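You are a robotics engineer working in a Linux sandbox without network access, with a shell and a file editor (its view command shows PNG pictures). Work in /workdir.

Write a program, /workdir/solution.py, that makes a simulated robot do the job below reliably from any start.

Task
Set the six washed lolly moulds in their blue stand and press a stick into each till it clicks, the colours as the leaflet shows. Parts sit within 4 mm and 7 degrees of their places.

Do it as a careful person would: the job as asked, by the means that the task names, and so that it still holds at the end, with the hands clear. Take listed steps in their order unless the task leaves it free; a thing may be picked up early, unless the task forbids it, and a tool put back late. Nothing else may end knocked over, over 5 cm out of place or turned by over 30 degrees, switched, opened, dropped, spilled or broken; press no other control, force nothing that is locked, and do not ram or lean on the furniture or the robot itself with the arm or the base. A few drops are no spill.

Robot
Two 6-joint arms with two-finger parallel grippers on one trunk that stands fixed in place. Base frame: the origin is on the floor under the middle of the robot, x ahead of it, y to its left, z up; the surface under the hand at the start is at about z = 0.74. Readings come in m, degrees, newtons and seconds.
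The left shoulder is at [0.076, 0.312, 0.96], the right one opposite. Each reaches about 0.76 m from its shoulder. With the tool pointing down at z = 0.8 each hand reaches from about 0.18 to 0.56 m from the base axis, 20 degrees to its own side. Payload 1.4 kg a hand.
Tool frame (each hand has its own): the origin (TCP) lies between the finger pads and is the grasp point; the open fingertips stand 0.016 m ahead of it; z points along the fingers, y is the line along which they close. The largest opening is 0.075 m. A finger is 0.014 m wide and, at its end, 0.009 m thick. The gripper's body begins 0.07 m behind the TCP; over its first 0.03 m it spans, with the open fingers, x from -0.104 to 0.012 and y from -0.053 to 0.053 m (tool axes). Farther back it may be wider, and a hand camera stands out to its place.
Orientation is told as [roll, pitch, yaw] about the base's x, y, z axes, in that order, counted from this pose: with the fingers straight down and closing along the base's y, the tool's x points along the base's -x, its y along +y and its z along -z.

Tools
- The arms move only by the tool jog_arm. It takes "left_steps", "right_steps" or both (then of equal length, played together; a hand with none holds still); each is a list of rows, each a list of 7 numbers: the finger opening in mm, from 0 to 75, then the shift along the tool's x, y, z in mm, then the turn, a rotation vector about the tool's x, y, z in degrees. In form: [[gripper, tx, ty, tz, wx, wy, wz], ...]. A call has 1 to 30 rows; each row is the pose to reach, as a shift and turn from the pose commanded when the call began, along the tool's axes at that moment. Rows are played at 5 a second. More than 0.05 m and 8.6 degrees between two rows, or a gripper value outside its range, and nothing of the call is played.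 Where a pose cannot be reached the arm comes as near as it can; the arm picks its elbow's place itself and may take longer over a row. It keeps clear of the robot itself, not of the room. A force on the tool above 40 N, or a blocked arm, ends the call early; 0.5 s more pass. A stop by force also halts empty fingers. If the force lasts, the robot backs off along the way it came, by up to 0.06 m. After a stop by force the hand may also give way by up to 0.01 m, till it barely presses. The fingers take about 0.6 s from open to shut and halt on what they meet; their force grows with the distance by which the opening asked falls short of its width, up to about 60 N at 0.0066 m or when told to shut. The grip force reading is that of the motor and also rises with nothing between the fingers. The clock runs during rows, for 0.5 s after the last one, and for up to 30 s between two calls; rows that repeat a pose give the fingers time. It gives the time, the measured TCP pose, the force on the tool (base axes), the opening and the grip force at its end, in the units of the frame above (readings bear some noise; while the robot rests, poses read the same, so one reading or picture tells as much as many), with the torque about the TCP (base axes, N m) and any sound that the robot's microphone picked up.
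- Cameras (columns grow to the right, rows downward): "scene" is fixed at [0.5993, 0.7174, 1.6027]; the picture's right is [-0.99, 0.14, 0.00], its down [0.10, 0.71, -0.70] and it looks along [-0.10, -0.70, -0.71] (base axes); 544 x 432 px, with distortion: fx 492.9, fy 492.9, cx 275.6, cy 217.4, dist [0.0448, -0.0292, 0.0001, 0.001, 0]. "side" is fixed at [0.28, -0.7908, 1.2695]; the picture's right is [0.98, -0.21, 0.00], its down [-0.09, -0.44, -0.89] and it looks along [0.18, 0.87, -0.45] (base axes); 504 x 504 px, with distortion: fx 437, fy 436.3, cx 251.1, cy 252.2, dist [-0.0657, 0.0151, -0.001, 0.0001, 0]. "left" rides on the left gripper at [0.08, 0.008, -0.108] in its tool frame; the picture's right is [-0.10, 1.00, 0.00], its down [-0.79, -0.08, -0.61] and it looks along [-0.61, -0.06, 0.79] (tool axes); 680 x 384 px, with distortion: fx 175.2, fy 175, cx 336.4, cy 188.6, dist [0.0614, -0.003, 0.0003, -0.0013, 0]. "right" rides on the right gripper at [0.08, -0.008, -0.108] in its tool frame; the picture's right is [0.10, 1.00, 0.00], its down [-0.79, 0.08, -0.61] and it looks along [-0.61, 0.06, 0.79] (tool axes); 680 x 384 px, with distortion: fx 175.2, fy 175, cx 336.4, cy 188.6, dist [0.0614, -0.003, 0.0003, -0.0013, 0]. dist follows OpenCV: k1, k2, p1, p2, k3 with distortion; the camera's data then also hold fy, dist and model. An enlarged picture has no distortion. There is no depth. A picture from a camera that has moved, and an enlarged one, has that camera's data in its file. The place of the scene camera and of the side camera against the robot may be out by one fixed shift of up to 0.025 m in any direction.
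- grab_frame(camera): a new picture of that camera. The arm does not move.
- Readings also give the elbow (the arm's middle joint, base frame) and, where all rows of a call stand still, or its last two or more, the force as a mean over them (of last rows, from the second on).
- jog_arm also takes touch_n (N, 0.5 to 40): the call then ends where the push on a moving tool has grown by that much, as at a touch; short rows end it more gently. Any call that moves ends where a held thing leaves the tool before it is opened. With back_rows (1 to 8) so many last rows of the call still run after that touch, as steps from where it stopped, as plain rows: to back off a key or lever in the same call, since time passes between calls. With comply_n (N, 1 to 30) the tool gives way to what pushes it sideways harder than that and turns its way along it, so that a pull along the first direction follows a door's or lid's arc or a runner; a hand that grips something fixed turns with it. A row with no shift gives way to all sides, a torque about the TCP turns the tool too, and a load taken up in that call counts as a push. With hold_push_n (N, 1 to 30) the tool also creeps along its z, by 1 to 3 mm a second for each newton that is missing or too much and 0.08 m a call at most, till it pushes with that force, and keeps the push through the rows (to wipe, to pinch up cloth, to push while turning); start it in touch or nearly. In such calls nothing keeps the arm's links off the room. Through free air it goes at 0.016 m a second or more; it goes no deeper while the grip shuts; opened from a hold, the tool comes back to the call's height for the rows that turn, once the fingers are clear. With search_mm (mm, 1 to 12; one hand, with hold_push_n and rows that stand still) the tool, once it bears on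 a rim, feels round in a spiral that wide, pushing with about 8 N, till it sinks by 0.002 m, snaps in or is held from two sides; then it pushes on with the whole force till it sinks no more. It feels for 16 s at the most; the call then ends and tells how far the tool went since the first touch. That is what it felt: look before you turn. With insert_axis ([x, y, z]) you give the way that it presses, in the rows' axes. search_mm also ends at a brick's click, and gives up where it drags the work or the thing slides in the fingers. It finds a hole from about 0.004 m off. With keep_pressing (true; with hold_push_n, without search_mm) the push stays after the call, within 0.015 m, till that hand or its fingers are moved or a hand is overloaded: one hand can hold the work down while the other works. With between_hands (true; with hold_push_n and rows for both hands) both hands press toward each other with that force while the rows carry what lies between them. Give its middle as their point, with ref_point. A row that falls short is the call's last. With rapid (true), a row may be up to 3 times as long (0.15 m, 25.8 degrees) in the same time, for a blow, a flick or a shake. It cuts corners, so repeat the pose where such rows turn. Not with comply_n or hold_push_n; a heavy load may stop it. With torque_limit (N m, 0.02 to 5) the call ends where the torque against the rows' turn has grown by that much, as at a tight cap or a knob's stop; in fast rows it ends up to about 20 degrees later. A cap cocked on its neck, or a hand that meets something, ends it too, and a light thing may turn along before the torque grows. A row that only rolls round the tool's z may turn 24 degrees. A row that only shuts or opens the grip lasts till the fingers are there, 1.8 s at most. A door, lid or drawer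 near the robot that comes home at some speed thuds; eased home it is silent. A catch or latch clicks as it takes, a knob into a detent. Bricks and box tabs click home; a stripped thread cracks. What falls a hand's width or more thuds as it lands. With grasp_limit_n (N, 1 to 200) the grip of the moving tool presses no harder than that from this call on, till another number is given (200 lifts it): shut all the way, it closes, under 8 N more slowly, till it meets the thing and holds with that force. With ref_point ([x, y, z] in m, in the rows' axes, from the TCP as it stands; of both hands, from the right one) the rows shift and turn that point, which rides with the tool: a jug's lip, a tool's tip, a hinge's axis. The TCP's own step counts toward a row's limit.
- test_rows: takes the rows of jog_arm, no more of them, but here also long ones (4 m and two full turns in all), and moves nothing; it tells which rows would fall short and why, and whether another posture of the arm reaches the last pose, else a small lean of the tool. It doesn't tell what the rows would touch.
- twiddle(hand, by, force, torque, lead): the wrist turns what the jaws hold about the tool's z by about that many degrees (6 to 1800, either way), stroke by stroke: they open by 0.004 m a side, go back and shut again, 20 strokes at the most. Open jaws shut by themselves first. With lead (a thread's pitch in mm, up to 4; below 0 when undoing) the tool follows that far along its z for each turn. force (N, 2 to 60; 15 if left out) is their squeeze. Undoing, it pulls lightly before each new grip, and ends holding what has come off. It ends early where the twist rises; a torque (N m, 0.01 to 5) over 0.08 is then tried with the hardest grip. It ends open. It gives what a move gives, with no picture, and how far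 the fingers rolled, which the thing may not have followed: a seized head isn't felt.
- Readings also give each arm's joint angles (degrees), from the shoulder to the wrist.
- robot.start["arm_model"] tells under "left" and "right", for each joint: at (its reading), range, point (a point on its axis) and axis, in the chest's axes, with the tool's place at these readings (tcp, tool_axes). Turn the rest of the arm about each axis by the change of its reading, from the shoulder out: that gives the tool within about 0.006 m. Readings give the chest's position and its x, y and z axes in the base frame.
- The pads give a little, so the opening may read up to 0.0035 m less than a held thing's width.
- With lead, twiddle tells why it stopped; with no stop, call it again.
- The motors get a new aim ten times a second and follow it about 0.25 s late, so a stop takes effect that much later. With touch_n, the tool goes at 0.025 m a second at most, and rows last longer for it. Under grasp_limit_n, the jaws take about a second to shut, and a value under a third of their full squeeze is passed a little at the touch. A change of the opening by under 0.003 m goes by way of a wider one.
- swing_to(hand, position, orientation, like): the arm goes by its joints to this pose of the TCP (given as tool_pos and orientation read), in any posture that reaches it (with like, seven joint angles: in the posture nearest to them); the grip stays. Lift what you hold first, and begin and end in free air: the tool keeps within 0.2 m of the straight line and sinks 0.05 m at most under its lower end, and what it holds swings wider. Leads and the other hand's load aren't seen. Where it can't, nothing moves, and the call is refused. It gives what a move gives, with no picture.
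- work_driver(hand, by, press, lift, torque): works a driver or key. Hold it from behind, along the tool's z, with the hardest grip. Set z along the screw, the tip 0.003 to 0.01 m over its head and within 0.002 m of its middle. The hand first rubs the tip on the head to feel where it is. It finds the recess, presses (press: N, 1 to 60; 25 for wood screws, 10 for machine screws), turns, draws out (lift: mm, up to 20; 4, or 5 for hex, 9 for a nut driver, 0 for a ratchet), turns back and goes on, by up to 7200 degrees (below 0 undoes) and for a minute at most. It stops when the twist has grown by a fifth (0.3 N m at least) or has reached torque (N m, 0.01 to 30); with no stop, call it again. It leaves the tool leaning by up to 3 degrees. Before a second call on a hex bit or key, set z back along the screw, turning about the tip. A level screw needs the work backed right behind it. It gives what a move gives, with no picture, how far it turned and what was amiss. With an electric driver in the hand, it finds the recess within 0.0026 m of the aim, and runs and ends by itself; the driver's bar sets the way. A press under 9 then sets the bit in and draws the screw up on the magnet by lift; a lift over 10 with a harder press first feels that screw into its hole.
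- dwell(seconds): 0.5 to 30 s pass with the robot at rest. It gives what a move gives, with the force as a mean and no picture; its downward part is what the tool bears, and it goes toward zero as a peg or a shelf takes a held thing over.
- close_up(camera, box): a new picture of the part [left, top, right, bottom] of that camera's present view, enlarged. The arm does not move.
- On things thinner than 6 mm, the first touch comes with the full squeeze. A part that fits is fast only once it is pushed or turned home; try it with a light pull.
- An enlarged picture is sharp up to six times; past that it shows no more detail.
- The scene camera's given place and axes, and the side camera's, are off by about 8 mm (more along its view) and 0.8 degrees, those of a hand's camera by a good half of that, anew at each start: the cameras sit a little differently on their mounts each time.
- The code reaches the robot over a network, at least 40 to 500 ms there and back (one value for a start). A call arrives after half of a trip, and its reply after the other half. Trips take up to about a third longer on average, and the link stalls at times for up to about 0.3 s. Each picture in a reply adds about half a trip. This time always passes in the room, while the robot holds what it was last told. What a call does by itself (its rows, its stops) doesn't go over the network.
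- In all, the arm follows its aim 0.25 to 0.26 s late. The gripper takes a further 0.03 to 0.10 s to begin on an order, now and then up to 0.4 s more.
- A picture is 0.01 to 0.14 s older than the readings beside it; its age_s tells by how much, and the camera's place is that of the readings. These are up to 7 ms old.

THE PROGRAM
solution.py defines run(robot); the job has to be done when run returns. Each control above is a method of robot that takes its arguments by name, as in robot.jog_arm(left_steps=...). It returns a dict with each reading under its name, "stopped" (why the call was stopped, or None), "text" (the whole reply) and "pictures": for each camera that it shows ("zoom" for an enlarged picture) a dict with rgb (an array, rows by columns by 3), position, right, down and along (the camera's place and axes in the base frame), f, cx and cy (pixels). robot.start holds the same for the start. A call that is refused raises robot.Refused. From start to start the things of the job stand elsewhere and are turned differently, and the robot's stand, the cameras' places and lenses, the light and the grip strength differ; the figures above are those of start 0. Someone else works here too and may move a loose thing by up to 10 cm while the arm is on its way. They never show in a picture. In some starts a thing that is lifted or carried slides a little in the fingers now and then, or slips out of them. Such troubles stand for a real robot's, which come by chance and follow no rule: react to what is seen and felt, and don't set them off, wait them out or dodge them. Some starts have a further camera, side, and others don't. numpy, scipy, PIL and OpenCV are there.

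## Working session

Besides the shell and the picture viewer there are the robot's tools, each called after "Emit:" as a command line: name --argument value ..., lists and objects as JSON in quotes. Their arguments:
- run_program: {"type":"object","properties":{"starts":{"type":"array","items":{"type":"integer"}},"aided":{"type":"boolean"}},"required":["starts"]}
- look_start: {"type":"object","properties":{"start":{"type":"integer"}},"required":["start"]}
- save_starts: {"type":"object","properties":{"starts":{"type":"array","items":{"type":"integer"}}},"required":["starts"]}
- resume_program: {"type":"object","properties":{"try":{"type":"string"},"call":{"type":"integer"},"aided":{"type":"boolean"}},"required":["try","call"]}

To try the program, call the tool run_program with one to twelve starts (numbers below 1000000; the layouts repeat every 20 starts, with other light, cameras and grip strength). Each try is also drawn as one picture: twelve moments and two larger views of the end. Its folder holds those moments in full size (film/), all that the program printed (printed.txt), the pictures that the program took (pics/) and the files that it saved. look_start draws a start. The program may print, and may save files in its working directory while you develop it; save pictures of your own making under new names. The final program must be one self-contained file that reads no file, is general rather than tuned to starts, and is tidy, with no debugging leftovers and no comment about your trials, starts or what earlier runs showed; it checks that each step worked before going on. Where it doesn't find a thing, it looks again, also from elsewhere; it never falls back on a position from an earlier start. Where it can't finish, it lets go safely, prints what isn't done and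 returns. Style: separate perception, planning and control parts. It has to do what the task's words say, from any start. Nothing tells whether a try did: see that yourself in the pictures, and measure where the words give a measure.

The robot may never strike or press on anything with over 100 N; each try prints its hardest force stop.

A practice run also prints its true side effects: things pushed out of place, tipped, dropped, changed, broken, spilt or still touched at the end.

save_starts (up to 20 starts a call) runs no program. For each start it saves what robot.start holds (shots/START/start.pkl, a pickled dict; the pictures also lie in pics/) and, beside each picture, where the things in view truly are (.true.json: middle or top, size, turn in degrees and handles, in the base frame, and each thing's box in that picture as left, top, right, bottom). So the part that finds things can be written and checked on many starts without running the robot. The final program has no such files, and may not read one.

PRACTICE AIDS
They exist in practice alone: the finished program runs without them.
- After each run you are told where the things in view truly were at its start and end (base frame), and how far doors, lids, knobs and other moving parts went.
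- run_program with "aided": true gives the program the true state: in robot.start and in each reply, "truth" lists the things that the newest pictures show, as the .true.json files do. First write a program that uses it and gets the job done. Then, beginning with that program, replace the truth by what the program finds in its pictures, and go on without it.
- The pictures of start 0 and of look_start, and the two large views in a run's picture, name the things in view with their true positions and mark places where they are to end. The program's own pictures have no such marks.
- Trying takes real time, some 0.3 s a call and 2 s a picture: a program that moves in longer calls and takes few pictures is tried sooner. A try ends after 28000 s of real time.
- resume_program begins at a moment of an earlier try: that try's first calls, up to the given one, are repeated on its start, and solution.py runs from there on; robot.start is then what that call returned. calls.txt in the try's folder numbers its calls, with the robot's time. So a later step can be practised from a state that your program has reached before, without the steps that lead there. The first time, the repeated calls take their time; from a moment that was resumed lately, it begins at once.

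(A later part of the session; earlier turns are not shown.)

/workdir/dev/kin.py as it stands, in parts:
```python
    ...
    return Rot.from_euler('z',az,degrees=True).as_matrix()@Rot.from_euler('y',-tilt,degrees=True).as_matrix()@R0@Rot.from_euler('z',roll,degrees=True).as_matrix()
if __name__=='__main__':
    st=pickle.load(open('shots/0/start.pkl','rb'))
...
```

```bash
cd /workdir; cat runs/003*/printed.txt
```

```text
1 move right t 3.7 p [ 0.3985 -0.1495  0.9792] err mm [-1.5  0.5 -0.8] deg [-0.3  0.3  0.3] F [-3.6, -2.3, -1.5] w 0.075 0.0 None [] 3.4
time_s: 3.7
left_tool_pos: [0.2514, 0.4687, 1.0226]
left_orientation: [0.4, 0.0, 0.3]
left_ft_force: [-0.6, -0.3, -0.5]
left_moment: [0.02, 0.01, -0.01]
left_gripper_width: 0.0747
left_grip_force: 0.0
left_joint angles: [-35.5, 4.2, 0.0, 90.5, 85.1, 90.3, -35.2]
left_elbow: [0.0921, 0.3226, 1.2228]
right_tool_pos: [0.3985, -0.1495, 0.9792]
right_orientation: [-0.2, -34.6, 20.4]
right_ft_force: [-3.6, -2.3, -1.5]
right_moment: [-0.04, 0.06, 0.05]
right_gripper_width: 0.075
right_grip_force: 0.0
right_joint angles: [24.8, -0.2, 0.0, 108.9, 36.8, 92.8, 3.6]
right_elbow: [0.0796, -0.2936, 1.2227]
right joints allow a turn about the tool's z of: [120.0, -120.0]
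chest position: [0.0002, 0.0, 0.96]
chest axes: [[1.0, 0.0, 0.0], [0.0, 1.0, 0.0], [0.0, 0.0, 1.0]]
2.05 times; it has an f, cx and cy of its own 1.4815075397491455
3 move right t 6.1 p [ 0.4485 -0.0827  0.9007] err mm [-1.5 -2.7  0.7] deg [-0.2  0.1 -0.4] F [-6.1, -3.3, -0.4] w 0.075 0.1 None [] 1.5
5 move right t 7.9 p [ 0.4494 -0.0814  0.8621] err mm [-0.6 -1.4  2.1] deg [-0.1 -0.1 -0.3] F [-0.1, -0.2, 2.9] w 0.075 0.1 None [] 1.2
7 move right t 9.5 p [ 0.4477 -0.0794  0.8611] err mm [-2.3 -1.4  1.1] deg [-0.3  0.1 -0.1] F [-3.9, -3.4, 0.2] w 0.075 0.1 None [] 0.9
8 move right t 10.6 p [ 0.4482 -0.0767  0.8613] err mm [-1.8 -0.7  1.3] deg [-0.3 -0.   0.1] F [-2.2, -1.3, 1.7] w 0.075 0.1 None [] 0.8
9 move right t 11.6 p [ 0.4479 -0.0746  0.8602] err mm [-2.1 -0.6  0.2] deg [-0.2  0.1  0.2] F [-3.5, -2.8, 0.2] w 0.075 0.0 None [] 1.0
10 move right t 12.7 p [ 0.4489 -0.0722  0.8605] err mm [-1.1 -0.2  0.5] deg [-0.1  0.   0.2] F [-4.3, -3.0, 0.6] w 0.075 0.0 None [] 1.6
11 move right t 13.7 p [ 0.4496 -0.0694  0.8612] err mm [-0.4  0.6  1.2] deg [ 0.1 -0.2  0.2] F [-5.1, -4.3, 0.0] w 0.075 0.0 None [] 0.9
12 move right t 14.8 p [ 0.4502 -0.0676  0.8611] err mm [0.2 0.4 1.1] deg [ 0.1 -0.2  0.3] F [-4.0, -3.9, 0.8] w 0.075 0.1 None [] 0.9
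13 move right t 15.8 p [ 0.4505 -0.0676  0.8619] err mm [ 0.5  0.4 -0.1] deg [ 0.1 -0.2  0.2] F [-1.6, -1.5, -0.7] w 0.075 0.1 None [] 1.0
14 move right t 16.9 p [ 0.4497 -0.067   0.8627] err mm [-0.3  1.  -1.3] deg [ 0.  -0.   0.3] F [0.1, 0.3, -2.4] w 0.075 0.0 None [] 1.0
15 move right t 17.9 p [ 0.4497 -0.0673  0.865 ] err mm [-0.3  0.7 -1. ] deg [ 0.  -0.   0.2] F [-0.4, -1.1, -2.7] w 0.075 0.1 None [] 1.4
16 move right t 19.0 p [ 0.4497 -0.067   0.8663] err mm [-0.3  1.  -1.7] deg [ 0.  -0.   0.2] F [0.5, -0.7, -2.0] w 0.075 0.0 None [] 0.9
17 move right t 20.0 p [ 0.4496 -0.0673  0.8675] err mm [-0.4  0.7 -2.5] deg [ 0.  -0.   0.2] F [-0.2, -0.1, -2.7] w 0.075 0.1 None [] 0.9
18 move right t 21.1 p [ 0.45   -0.067   0.8706] err mm [ 0.   1.  -1.4] deg [ 0.  -0.   0.2] F [5.1, 2.8, -1.8] w 0.075 0.0 None [] 0.9
19 move right t 22.1 p [ 0.4522 -0.0673  0.8723] err mm [0.2 0.7 0.3] deg [ 0.1 -0.3  0.1] F [-4.4, -2.9, 0.0] w 0.075 0.0 None [] 0.9
20 move right t 23.2 p [ 0.4542 -0.067   0.8728] err mm [0.2 1.  0.8] deg [ 0.1 -0.3  0. ] F [-2.5, -0.1, -0.2] w 0.075 0.1 None [] 1.5
21 move right t 24.2 p [ 0.4565 -0.0667  0.8738] err mm [0.5 1.3 1.8] deg [ 0.2 -0.4 -0.1] F [-5.0, -2.6, -0.8] w 0.075 0.1 None [] 0.9
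22 move right t 25.3 p [ 0.4586 -0.0668  0.873 ] err mm [0.6 1.2 1. ] deg [ 0.1 -0.3 -0.2] F [-6.6, -3.4, 0.1] w 0.075 0.1 None [] 1.0
23 move right t 26.4 p [ 0.4601 -0.0675  0.8735] err mm [0.1 0.5 1.5] deg [ 0.1 -0.4 -0.4] F [-5.0, -1.0, 0.3] w 0.075 0.1 None [] 0.9
24 move right t 27.4 p [ 0.4618 -0.0677  0.8723] err mm [-0.2  0.3  0.3] deg [ 0.1 -0.3 -0.4] F [-5.4, -2.2, -0.1] w 0.075 0.1 None [] 0.9
25 dwell right t 30.2 p [ 0.4619 -0.0677  0.8723] err mm [-0.1  0.3  0.3] deg [ 0.1 -0.3 -0.4] F [-4.5, -1.5, 0.0] w 0.075 0.1 None [] 3.6
26 move right t 32.6 p [0.5207 0.0611 0.941 ] err mm [0.7 1.1 1. ] deg [ 0.2 -0.2 -0.3] F [-9.7, -9.0, -2.1] w 0.075 0.1 None [] 2.8
28 move right t 34.7 p [0.5197 0.0597 0.8626] err mm [-0.3 -0.3  2.6] deg [-0.  -0.  -0.4] F [0.8, 0.8, 1.3] w 0.075 0.1 None [] 2.1
30 swing right t 36.7 p [ 0.4512 -0.2094  0.9494] err mm [ 1.2  0.6 -0.6] deg [ 0.  -0.2  0.3] F [4.7, 1.2, 0.8] w 0.075 0.0 None [] 1.5
31 move right t 38.2 p [ 0.4837 -0.2097  0.9011] err mm [-1.3  0.3  1.1] deg [-0.1  0.1 -0. ] F [-6.1, -0.9, -0.3] w 0.075 0.1 None [] 1.5
33 move left t 42.0 p [0.398  0.2507 0.9035] err mm [-2.   0.7  3.5] deg [-0.3  0.1 -0.2] F [-0.2, -0.2, 0.9] w 0.0747 0.0 None [] 2.7
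35 move left t 44.0 p [0.3987 0.2501 0.8327] err mm [-1.3  0.1  2.7] deg [-0.1  0.  -0.2] F [-0.9, -0.6, 4.2] w 0.0549 0.0 None [] 1.3
37 move left t 46.9 p [0.5749 0.249  0.8407] err mm [-0.1 -1.   0.7] deg [-0.1 -0.4  0.2] F [-9.3, 0.7, 0.8] w 0.0549 0.0 None [] 2.0
39 move left t 50.1 p [0.5015 0.0999 0.9492] err mm [ 1.5 -0.1 -0.8] deg [-0.2 -0.   0.5] F [3.1, -1.1, -0.2] w 0.0549 0.0 None [] 2.5
1.4286155700683594 dict_keys(['stopped', 'text', 'taken', 'truth', 'pictures'])
```

```bash
cd /workdir; cat > dev/mos.py <<'E'
import pickle,sys,cv2,numpy as np
def mosaic(ims,out,cols=2,w=None):
    if w: ims=[cv2.resize(i,(w,int(i.shape[0]*w/i.shape[1])),interpolation=cv2.INTER_AREA) for i in ims]
    H=max(i.shape[0] for i in ims);W=max(i.shape[1] for i in ims)
    g=[cv2.copyMakeBorder(i,0,H-i.shape[0],0,W-i.shape[1],0) for i in ims]
    while len(g)%cols: g.append(np.zeros_like(g[0]))
    cv2.imwrite(out,np.vstack([np.hstack(g[i:i+cols]) for i in range(0,len(g),cols)]))
if __name__=='__main__':
    log=pickle.load(open(sys.argv[1]+'/log.pkl','rb'))
    sel=[int(a) for a in sys.argv[2:]]
    ims=[]
    for i,(n,k,r) in enumerate(log):
        if i==0 or (sel and i not in sel): continue
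        for c,p in r.get('pictures',{}).items():
            im=p['rgb'][:,:,::-1].copy(); cv2.putText(im,f"{i} {k.get('camera')}",(5,20),0,.7,(0,255,255),2); ims.append(im)
    mosaic(ims,'view/a.png',2)
E
python3 dev/mos.py runs/003_start4 2 4 6 27 29 32 34 36 38 40
```

```text
(no output)
```

View /workdir/view/a.png

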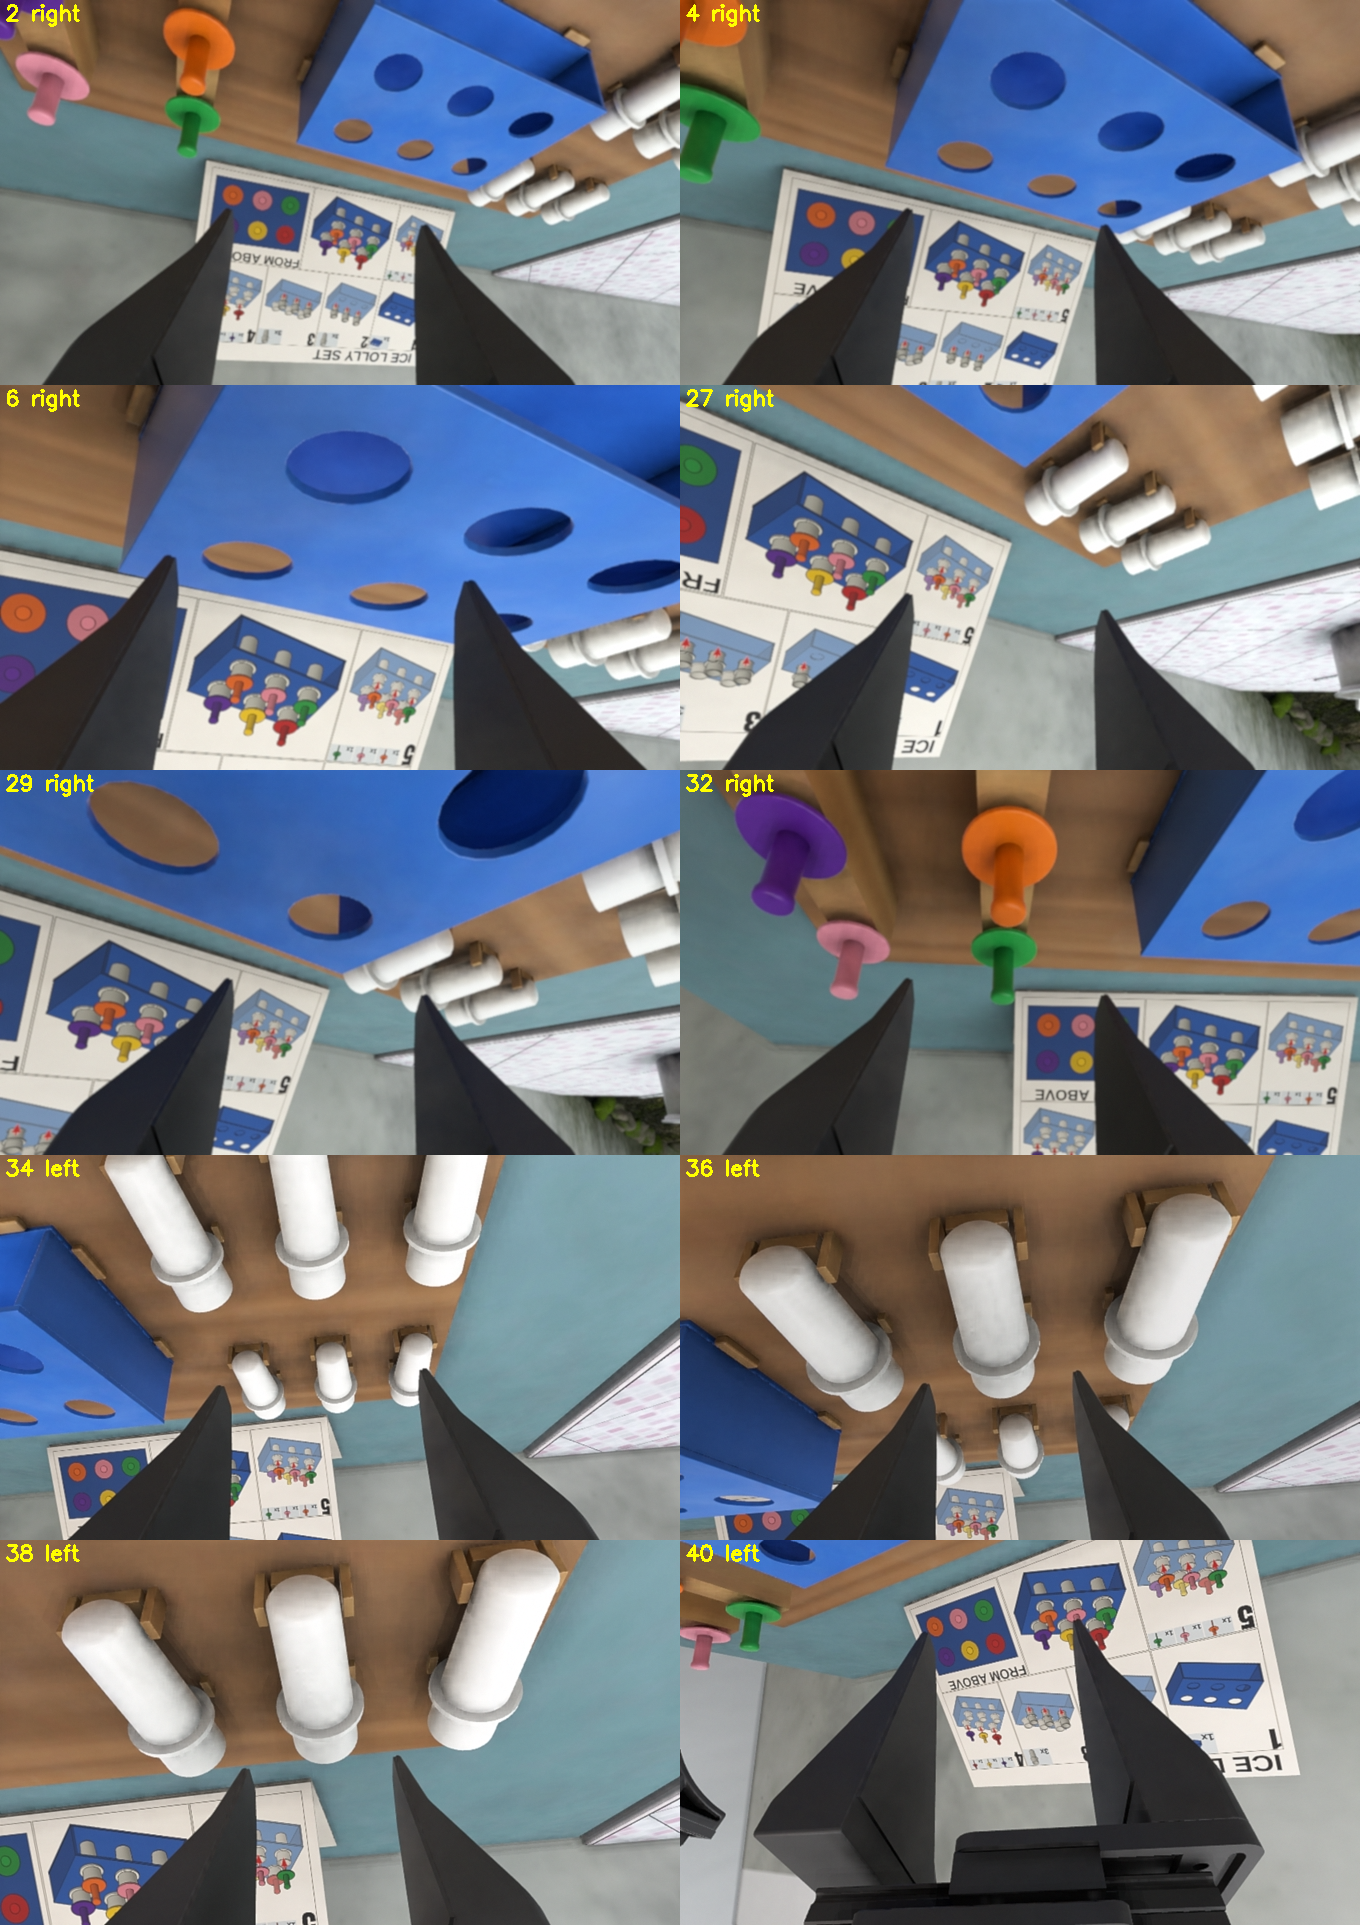

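```bash
cd /workdir; cat > dev/g1.py <<'E'
import pickle,json,cv2,numpy as np
np.set_printoptions(precision=4,suppress=True,linewidth=200)
def cam(n):
    j=json.load(open(f'runs/002_start4/pics/{n:03d}_zoom.json')); return j
# stand corners picked in the scene close-up
j=cam(5); K=np.array([[j['f'],0,j['cx']],[0,j['f'],j['cy']],[0,0,1]])
im=cv2.imread('runs/002_start4/z_scene_stand.png')
px=np.array([[704-544,543-435],[898-544,504-435],[991-544,757-435],[772-544,804-435]],float)
X=np.array([[-.074,.108,0],[.074,.108,0],[.074,-.108,0],[-.074,-.108,0]])
H=cv2.getPerspectiveTransform(px.astype(np.float32),((X[:,:2]*[1,-1])*4000+[400,500]).astype(np.float32))
w=cv2.warpPerspective(im,H,(800,1000),flags=cv2.INTER_CUBIC)
for x in (-.034,.034):
  for y in (-.068,0,.068): cv2.circle(w,(int(400+x*4000),int(500+y*4000)),int(.018*4000),(0,255,255),1)
log=pickle.load(open('runs/003_start4/log.pkl','rb'))
cv2.imwrite('view/a.png',w)
E
python3 dev/g1.py
```

```text
(no output)
```

View /workdir/view/a.png

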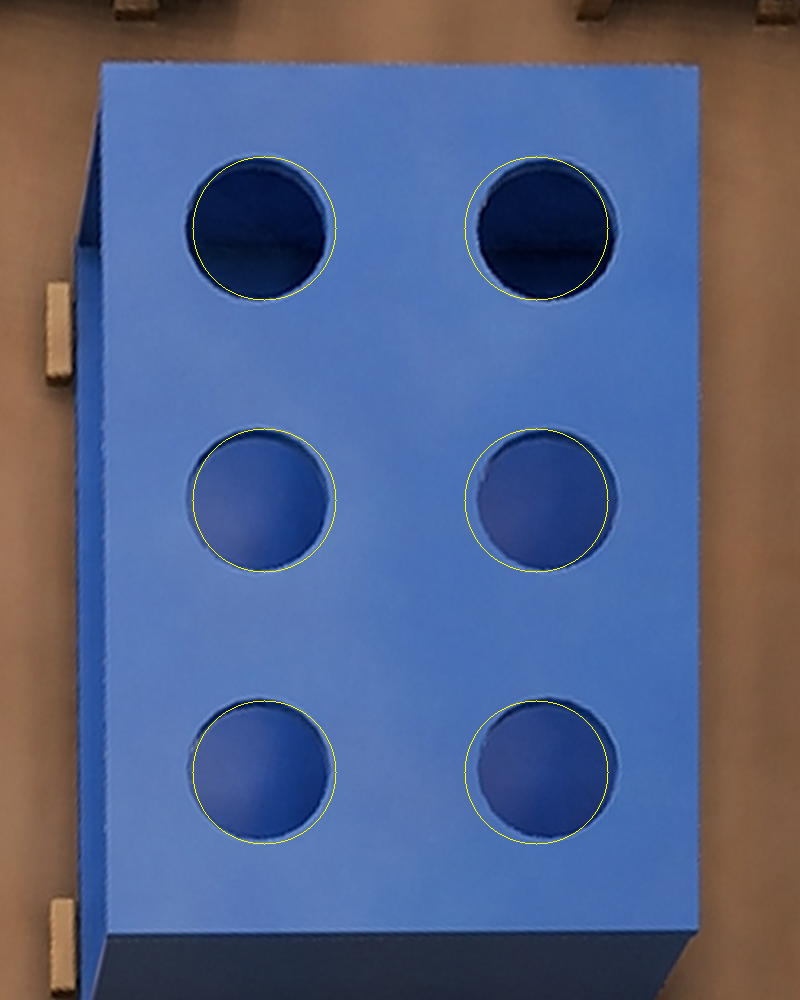

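```bash
cd /workdir; cat > dev/fit0.py <<'E'
import numpy as np, cv2, pickle, json
from scipy.spatial.transform import Rotation as Rot
from scipy.optimize import least_squares
np.set_printoptions(precision=4,suppress=True,linewidth=200)
def unit(v): v=np.asarray(v,float); return v/np.linalg.norm(v,axis=-1,keepdims=True)
class View:
    def __init__(s,p):
        s.rgb=p['rgb']; R=np.array([p['right'],p['down'],p['along']],float).T
        U,_,V=np.linalg.svd(R); s.R=U@V; s.t=np.array(p['position'],float); s.f=p['f']; s.c=np.array([p['cx'],p['cy']])
        s.img=cv2.GaussianBlur(s.rgb.astype(np.float32),(0,0),0.8)
    def project(s,X):
        d=(X-s.t)@s.R; return s.c+s.f*d[...,:2]/d[...,2:]
def load(run,n):
    j=json.load(open(f'{run}/pics/{n:03d}_zoom.json')); j['rgb']=cv2.imread(f'{run}/pics/{n:03d}_zoom.png')[:,:,::-1].copy(); return j
def frame(a):
    a=unit(a); x=unit(np.cross([0.3,0.5,0.81],a)); return np.array([x,np.cross(a,x),a]).T
def hits(prof,E,X,far,shrink=2e-4):
    """ray E + t (X-E), t<far, passes the solid"""
    D=X-E; out=np.zeros(len(X),bool)
    dz=np.where(np.abs(D[:,2])<1e-9,1e-9,D[:,2])
    for (s0,r0),(s1,r1) in zip(prof[:-1],prof[1:]):
        if s1-s0<1e-6: continue
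        k=(r1-r0)/(s1-s0)
        ta,tb=(s0+1e-5-E[2])/dz,(s1-1e-5-E[2])/dz
        lo,hi=np.maximum(np.minimum(ta,tb),0),np.minimum(np.maximum(ta,tb),far)
        q=r0-shrink+k*(E[2]-s0); w=k*D[:,2]
        a=D[:,0]**2+D[:,1]**2-w*w; b=D[:,:2]@E[:2]-q*w; c=E[:2]@E[:2]-q*q
        t=np.clip(-b/np.where(a>1e-12,a,1e-12),lo,hi)
        f=lambda t:a*t*t+2*b*t+c
        out|=(hi>lo)&(np.minimum(f(t),np.minimum(f(lo),f(hi)))<0)
    return out
def contour(prof,E,ns=10,nc=48):
    P=[];T=[]
    rho=np.hypot(E[0],E[1]); ph=np.arctan2(E[1],E[0])
    for (s0,r0),(s1,r1) in zip(prof[:-1],prof[1:]):
        if s1-s0<1e-6: continue
        k=(r1-r0)/(s1-s0); c=np.clip((r0+k*(E[2]-s0))/rho,-1,1)
        u=(np.arange(ns)+.5)/ns
        for sg in(1,-1):
            a=ph+sg*np.arccos(c); r=r0+u*(r1-r0)
            P.append(np.c_[r*np.cos(a),r*np.sin(a),s0+u*(s1-s0)]); T.append(np.tile([k*np.cos(a),k*np.sin(a),1],(ns,1)))
    a=np.arange(nc)*2*np.pi/nc
    for s,r in prof:
        P.append(np.c_[r*np.cos(a),r*np.sin(a),np.full(nc,s)]); T.append(np.c_[-np.sin(a),np.cos(a),0*a])
    return np.vstack(P),np.vstack(T)
def edges(v,X,T,L,minresp=3):
    u=v.project(X); t=unit(v.project(X+1e-4*T)-u); n=np.c_[-t[:,1],t[:,0]]
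    k=np.arange(-L-1.5,L+1.51,.5)
    S=(u[:,None]+k[None,:,None]*n[:,None]).astype(np.float32)
    c=cv2.remap(v.img,S[...,0],S[...,1],cv2.INTER_CUBIC,borderMode=cv2.BORDER_REPLICATE)
    g=np.linalg.norm(c[:,2:]-c[:,:-2],axis=2); k=k[1:-1]
    pk=(g[:,1:-1]>=g[:,:-2])&(g[:,1:-1]>=g[:,2:])
    sc=g[:,1:-1]*pk*np.exp(-(k[1:-1]/L)**2); i=sc.argmax(1)+1; r=np.arange(len(X))
    a,b,cc=g[r,i-1],g[r,i],g[r,i+1]; off=k[i]+.25*(a-cc)/np.minimum(a-2*b+cc,-1e-6)
    H,W=v.rgb.shape[:2]
    ok=(sc.max(1)>minresp)&(u[:,0]>3)&(u[:,1]>3)&(u[:,0]<W-4)&(u[:,1]<H-4)&((X-v.t)@v.R[:,2]>0.02)
    return u+off[:,None]*n,n,ok
def stand_pts(hx=.036,hy=.068,hr=.0177,a=.074,b=.108):
    P=[];T=[]
    an=np.arange(36)*np.pi/18
    for x in(-hx,hx):
        for y in(-hy,0,hy): P.append(np.c_[x+hr*np.cos(an),y+hr*np.sin(an),0*an]);T.append(np.c_[-np.sin(an),np.cos(an),0*an])
    u=np.linspace(-.97,.97,40)
    for sg in(1,-1):
        P.append(np.c_[sg*a+0*u,b*u,0*u]);T.append(np.tile([0,1.,0],(40,1)))
        P.append(np.c_[a*u,sg*b+0*u,0*u]);T.append(np.tile([1.,0,0],(40,1)))
    return np.vstack(P),np.vstack(T)
def draw(v,pts,col=(0,255,255),im=None,k=2):
    if im is None: im=cv2.resize(v.rgb[:,:,::-1],None,fx=k,fy=k,interpolation=cv2.INTER_CUBIC)
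    for u in pts:
        if np.abs(u).max()<1e4: cv2.circle(im,(int((u[0]+.5)*k*16-8),int((u[1]+.5)*k*16-8)),16,col,-1,cv2.LINE_AA,4)
    return im
E
cat > dev/g2.py <<'E'
import sys; sys.path.insert(0,'dev')
from fit0 import *; from mos import mosaic
run='runs/002_start4'
items=[(3,[0.413,0.175,0.7715]),(3,[0.413,0.25,0.7715]),(4,[0.583,0.325,0.7715]),(10,[0.413,0.175,0.7715]),(12,[0.583,0.325,0.7715]),(12,[0.583,0.25,0.7715])]
V={n:View(load(run,n)) for n,_ in items}
def prof(x): return np.array([(0,x[0]),(x[1],x[2]),(x[3],x[4]),(x[3],x[5]),(x[6],x[5]),(x[6],x[7]),(0.085,x[8])])
x0=np.array([.0115,.002,.0138,.058,.0172,.0215,.061,.0175,.0185])
Rm=frame([1,0,0])
# first shift by hand-picked collar centres
pick={0:(1423-1088,82),1:(1469-1088,252),2:(381,701-435),3:(1207-1008,309),4:(201,821-504),5:(174,641-504)}
sh=[]
for i,(n,c) in enumerate(items):
    sh.append(np.array(pick[i])-V[n].project(np.array(c)+[0.017,0,0]))
sh=np.array(sh);print(sh)
def model(x,i):
    n,c=items[i];v=V[n];p=np.array(c)-[0.0425,0,0]
    E=Rm.T@(v.t-p);P,T=contour(prof(x[:9]),E)
    return P,T,E,p,v,x[9+2*i:11+2*i]
x=np.r_[x0,sh.ravel()]
for L in(10,6,4,3,3):
    obs=[]
    for i in range(len(items)):
        P,T,E,p,v,s=model(x,i); keep=~hits(prof(x[:9]),E,P,10,5e-5)
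        c0=v.c.copy(); v.c=c0+s; u,n,ok=edges(v,P@Rm.T+p,T@Rm.T,L,8); v.c=c0
        obs.append((u,n,ok&keep))
    def res(x):
        r=[]
        for i,(u,n,ok) in enumerate(obs):
            P,T,E,p,v,s=model(x,i); r.append((((v.project(P@Rm.T+p)+s-u)*n).sum(1))[ok])
        return np.concatenate(r+[(x[:9]-x0)*500])
    x=least_squares(res,x,loss='cauchy',f_scale=max(.5,L/6),x_scale=np.r_[[1e-3]*9,[1]*12]).x
    print(L,x[:9]*1e3,np.median(np.abs(res(x))))
ims={}
for i,(u,n,ok) in enumerate(obs):
    P,T,E,p,v,s=model(x,i); ims[items[i][0]]=draw(v,(v.project(P@Rm.T+p)+s)[ok],(0,0,255),ims.get(items[i][0]),k=1.5)
mosaic(list(ims.values()),'view/a.png')
E
python3 dev/g2.py
```

```text
[[   8.4972 -127.7165]
 [ 102.764   215.8742]
 [  50.875    56.7228]
 [   4.9244   53.9204]
 [   5.6213   54.4614]
 [   6.2315   51.0949]]Traceback (most recent call last):
  File "/workdir/dev/g2.py", line 31, in <module>
    x=least_squares(res,x,loss='cauchy',f_scale=max(.5,L/6),x_scale=np.r_[[1e-3]*9,[1]*12]).x
      ~~~~~~~~~~~~~^^^^^^^^^^^^^^^^^^^^^^^^^^^^^^^^^^^^^^^^^^^^^^^^^^^^^^^^^^^^^^^^^^^^^^^^
    return func(*args, **kwargs)
    result = trf(vector_fun.fun, vector_fun.jac, x0, f0, J0, lb, ub, ftol, xtol,
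                 gtol, max_nfev, x_scale, loss_function, tr_solver,
                 tr_options.copy(), verbose, callback=callback_wrapped)
    return trf_no_bounds(
        fun, jac, x0, f0, J0, ftol, xtol, gtol, max_nfev, x_scale,
        loss_function, tr_solver, tr_options, verbose, callback=callback)
    f_new = fun(x_new)
    self._update_fun()
    ~~~~~~~~~~~~~~~~^^
    self.f = self.fun_wrapped(xp_copy(self.x))
             ~~~~~~~~~~~~~~~~^^^^^^^^^^^^^^^^^
    return np.atleast_1d(self.fun(x))
                         ~~~~~~~~^^^
    return self.f(x, *self.args, **self.kwargs)
           ~~~~~~^^^^^^^^^^^^^^^^^^^^^^^^^^^^^^
  File "/workdir/dev/g2.py", line 29, in res
    P,T,E,p,v,s=model(x,i); r.append((((v.project(P@Rm.T+p)+s-u)*n).sum(1))[ok])
                                        ~~~~~~~~~~~~~~~~~~~~~^~
ValueError: operands could not be broadcast together with shapes (376,2) (416,2) 
```

View /workdir/view/a.png

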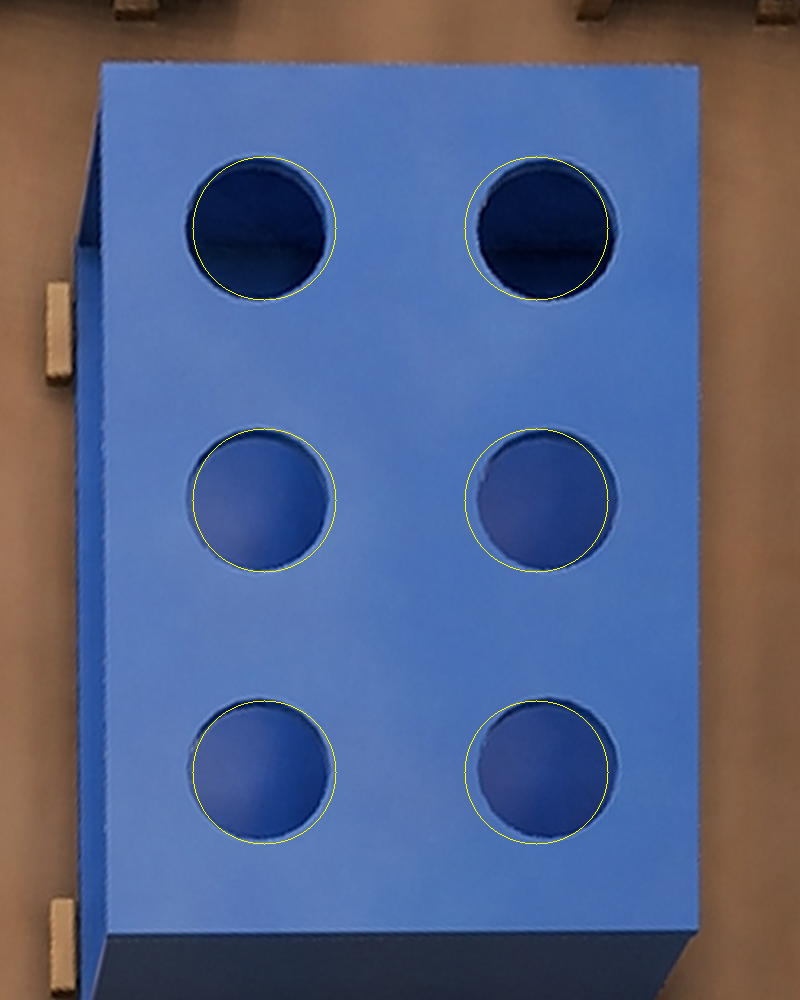

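```bash
cd /workdir; sed -i 's/pick={0:(1423-1088,82),1:(1469-1088,252)/pick={1:(1423-1088,82),0:(1469-1088,252)/' dev/g2.py; sed -i 's/if s1-s0<1e-6: continue/if s1-s0<1e-4: continue/' dev/fit0.py; sed -i 's/x=least_squares(res,x,loss=.*/x=x+least_squares(lambda d:res(x+d*SC),0*x,loss="cauchy",f_scale=max(.5,L\/6)).x*SC/; s/^x=np.r_\[x0,sh.ravel()\]/x=np.r_[x0,sh.ravel()];SC=np.r_[[1e-3]*9,[1]*12]/' dev/g2.py; python3 dev/g2.py
```

```text
[[54.4972 42.2835]
 [56.764  45.8742]
 [50.875  56.7228]
 [ 4.9244 53.9204]
 [ 5.6213 54.4614]
 [ 6.2315 51.0949]]
10 [ 9.858   2.1344 12.8035 55.9485 16.1715 21.1361 58.2453 16.4439 17.5064] 0.8327952433751696
6 [10.2473  1.9825 12.9103 55.8661 16.1198 21.104  57.8034 16.2592 17.5703] 0.5704592489174963
4 [10.5287  2.0254 12.9708 55.8745 16.0436 21.0107 57.662  16.16   17.5757] 0.3929322815206582
3 [10.6248  2.0911 12.9698 55.9645 16.0014 20.9623 57.6655 16.1511 17.5168] 0.3119584121594865
3 [10.6562  2.1163 12.9722 56.0032 15.9933 20.9643 57.6508 16.1467 17.5079] 0.2983863052698393
```

View /workdir/view/a.png

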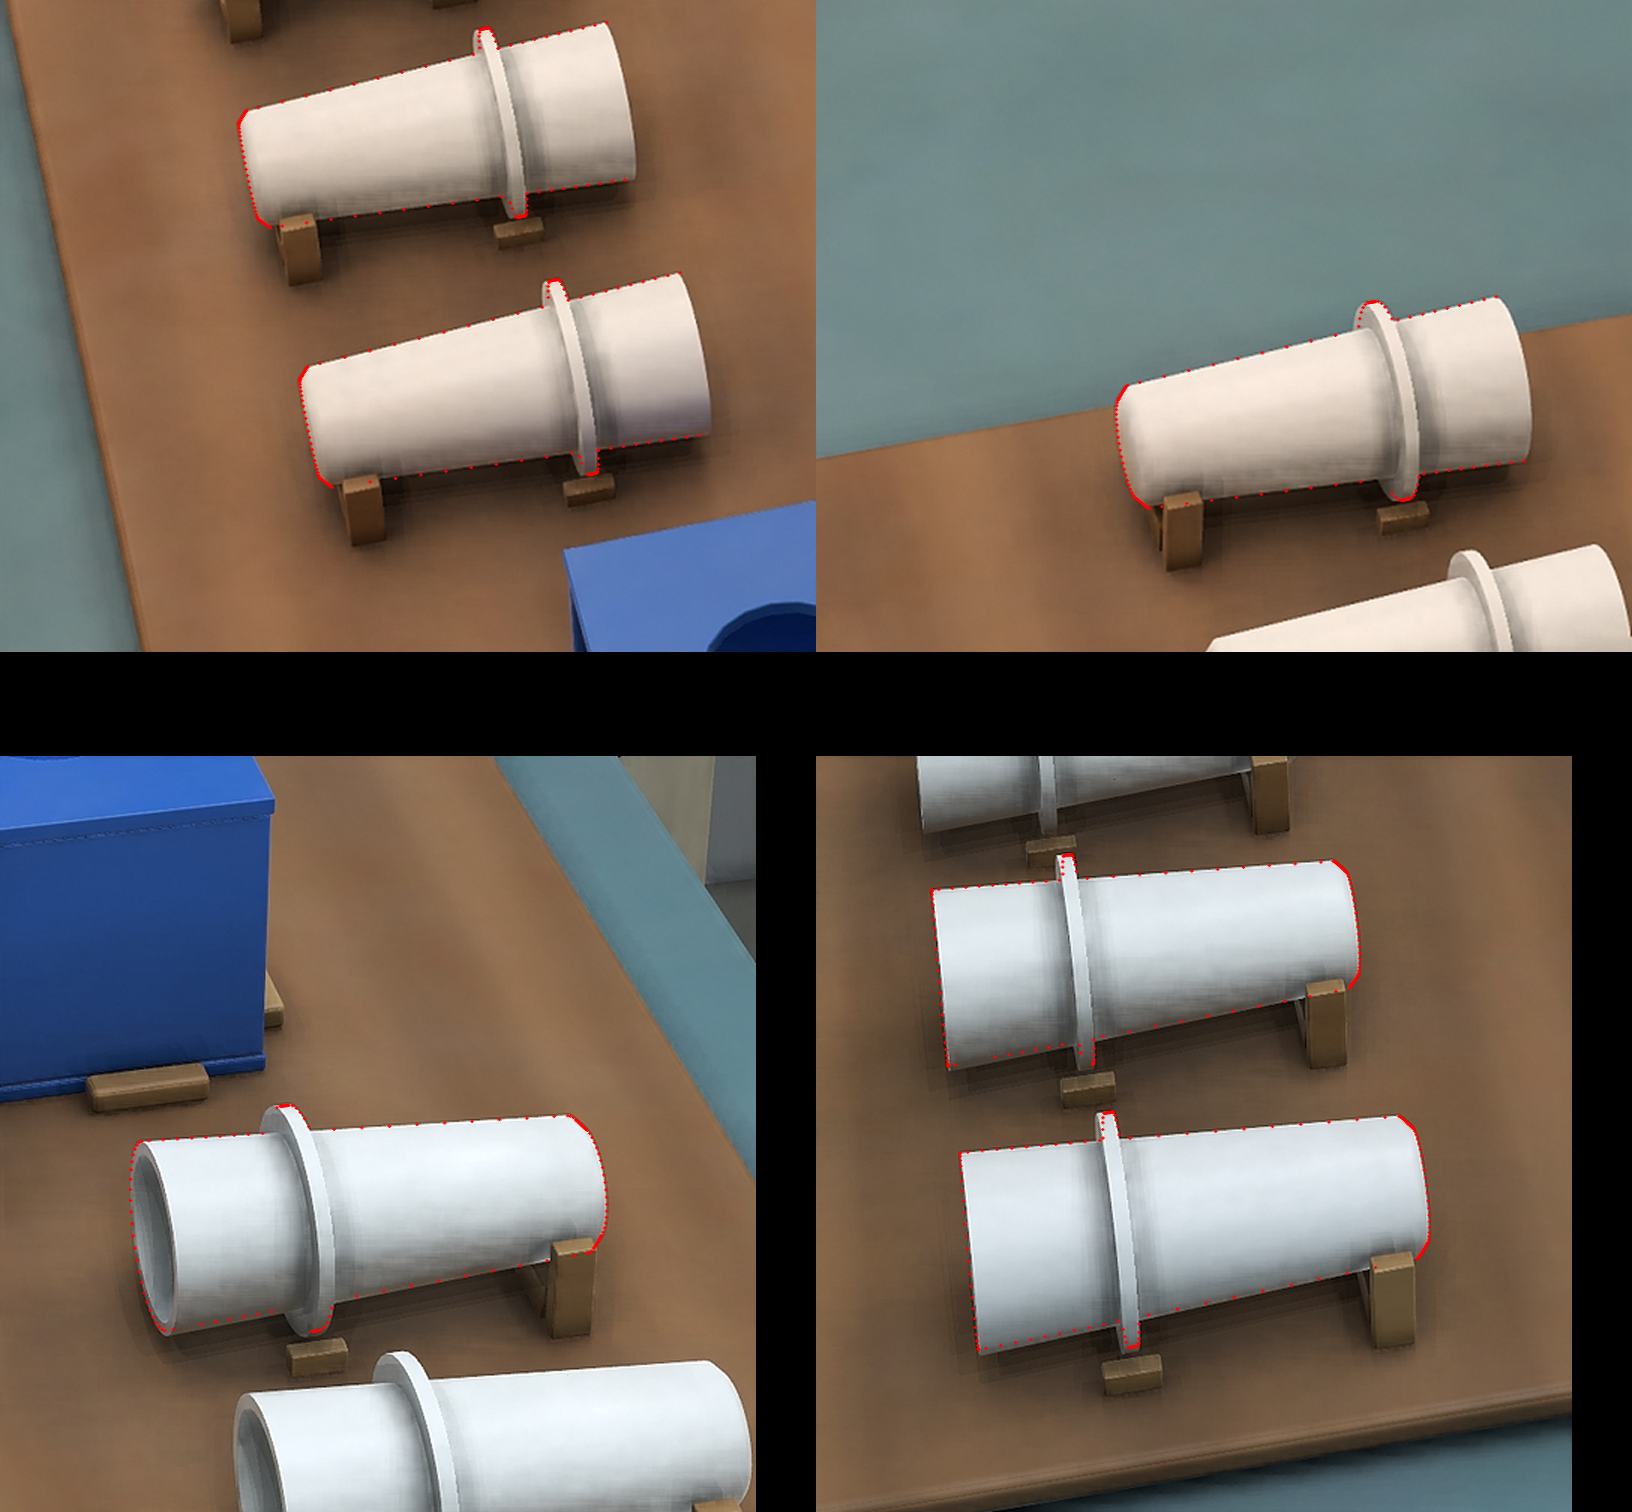

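```bash
cd /workdir; cat > dev/g3.py <<'E'
import sys; sys.path.insert(0,'dev')
from fit0 import *; from mos import mosaic
run='runs/002_start4'
def shape(items,picks,prof,x0,w0,axis,anchor,out):
    V={n:View(load(run,n)) for n,_ in items}; Rm=frame(axis); m=len(x0)
    sh=np.array([np.r_[np.array(picks[i])-V[n].project(np.array(c)+anchor*np.array(axis)),0] for i,(n,c) in enumerate(items)])
    def model(x,i):
        n,c=items[i];v=V[n];p=np.array(c,float); s=x[m+3*i:m+3*i+3]
        d=(p-v.t)@v.R[:,2]
        p=p+(v.R[:,:2]@s[:2])*d/v.f+unit(p-v.t)*s[2]*1e-3*3
        E=Rm.T@(v.t-p);P,T=contour(prof(x[:m]),E)
        return P,T,E,p,v
    x=np.r_[x0,sh.ravel()];SC=np.r_[[1e-3]*m,[1]*sh.size]
    for L in(16,12,8,6,4,3,3):
        obs=[]
        for i in range(len(items)):
            P,T,E,p,v=model(x,i); keep=~hits(prof(x[:m]),E,P,10,2e-5)
            u,n,ok=edges(v,P@Rm.T+p,T@Rm.T,L,8); obs.append((u,n,ok&keep))
        def res(x):
            r=[]
            for i,(u,n,ok) in enumerate(obs):
                P,T,E,p,v=model(x,i); r.append((((v.project(P@Rm.T+p)-u)*n).sum(1))[ok])
            return np.concatenate(r+[(x[:m]-x0)*w0])
        x=x+least_squares(lambda d:res(x+d*SC),0*x,loss="cauchy",f_scale=max(.5,L/5)).x*SC
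    print(x[:m]*1e3,np.median(np.abs(res(x))),x[m+2::3]*3)
    ims={}
    for i,(u,n,ok) in enumerate(obs):
        P,T,E,p,v=model(x,i); ims[items[i][0]]=draw(v,(v.project(P@Rm.T+p))[ok],(0,0,0),ims.get(items[i][0]),k=1)
    mosaic(list(ims.values()),out)
items=[(3,[0.3705,0.175,0.7715]),(3,[0.3705,0.25,0.7715]),(4,[0.5405,0.325,0.7715]),(10,[0.3705,0.175,0.7715]),(12,[0.5405,0.325,0.7715]),(12,[0.5405,0.25,0.7715])]
picks=[(381,252),(335,82),(381,266),(199,309),(201,317),(174,137)]
shape(items,picks,lambda x:np.array([(0,x[0]),(x[1],x[2]),(x[3],x[4]),(x[3],.0215),(x[5],.0215),(x[5],x[6]),(x[7],x[8])]),np.array([.011,.002,.0133,.058,.0164,.061,.0166,.085,.018]),np.array([300]*9),[1,0,0],.0595,'view/a.png')
items=[(6,[0.405,-0.31,0.85]),(14,[0.405,-0.31,0.85]),(14,[0.405,-0.21,0.85]),(15,[0.405,-0.21,0.85]),(15,[0.565,-0.21,0.85]),(15,[0.485,-0.21,0.85])]
picks=[(1402-1088,660-435),(1254-1008,820-504),(1330-1008,958-504),(398,1311-1008),(124,1335-1008),(263,1322-1008)]
shape(items,picks,lambda x:np.array([(x[0],.0225),(x[1],.0225),(x[1],x[2]),(x[3],x[2]),(x[4],x[5]),(x[6],x[5]),(0,x[7])]),np.array([-.039,-.036,.0068,-.008,-.006,.0078,-.002,.006]),np.array([300]*8),[0,0,1],-.036,'view/b.png')
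E
python3 dev/g3.py
```

```text
[11.0374  2.0084 13.1467 56.0909 16.2707 58.9383 16.4978 84.9299 18.0254] 0.22560036703157446 [30.2687 30.9008 30.3646  2.63    4.0154  3.5377]
[-39.6135 -37.2597   7.0051  -6.6621  -4.5451   7.9254  -1.3004   7.0772] 0.24605571294803863 [55.322  24.6808 12.4304 11.9761 18.262  14.122 ]
```

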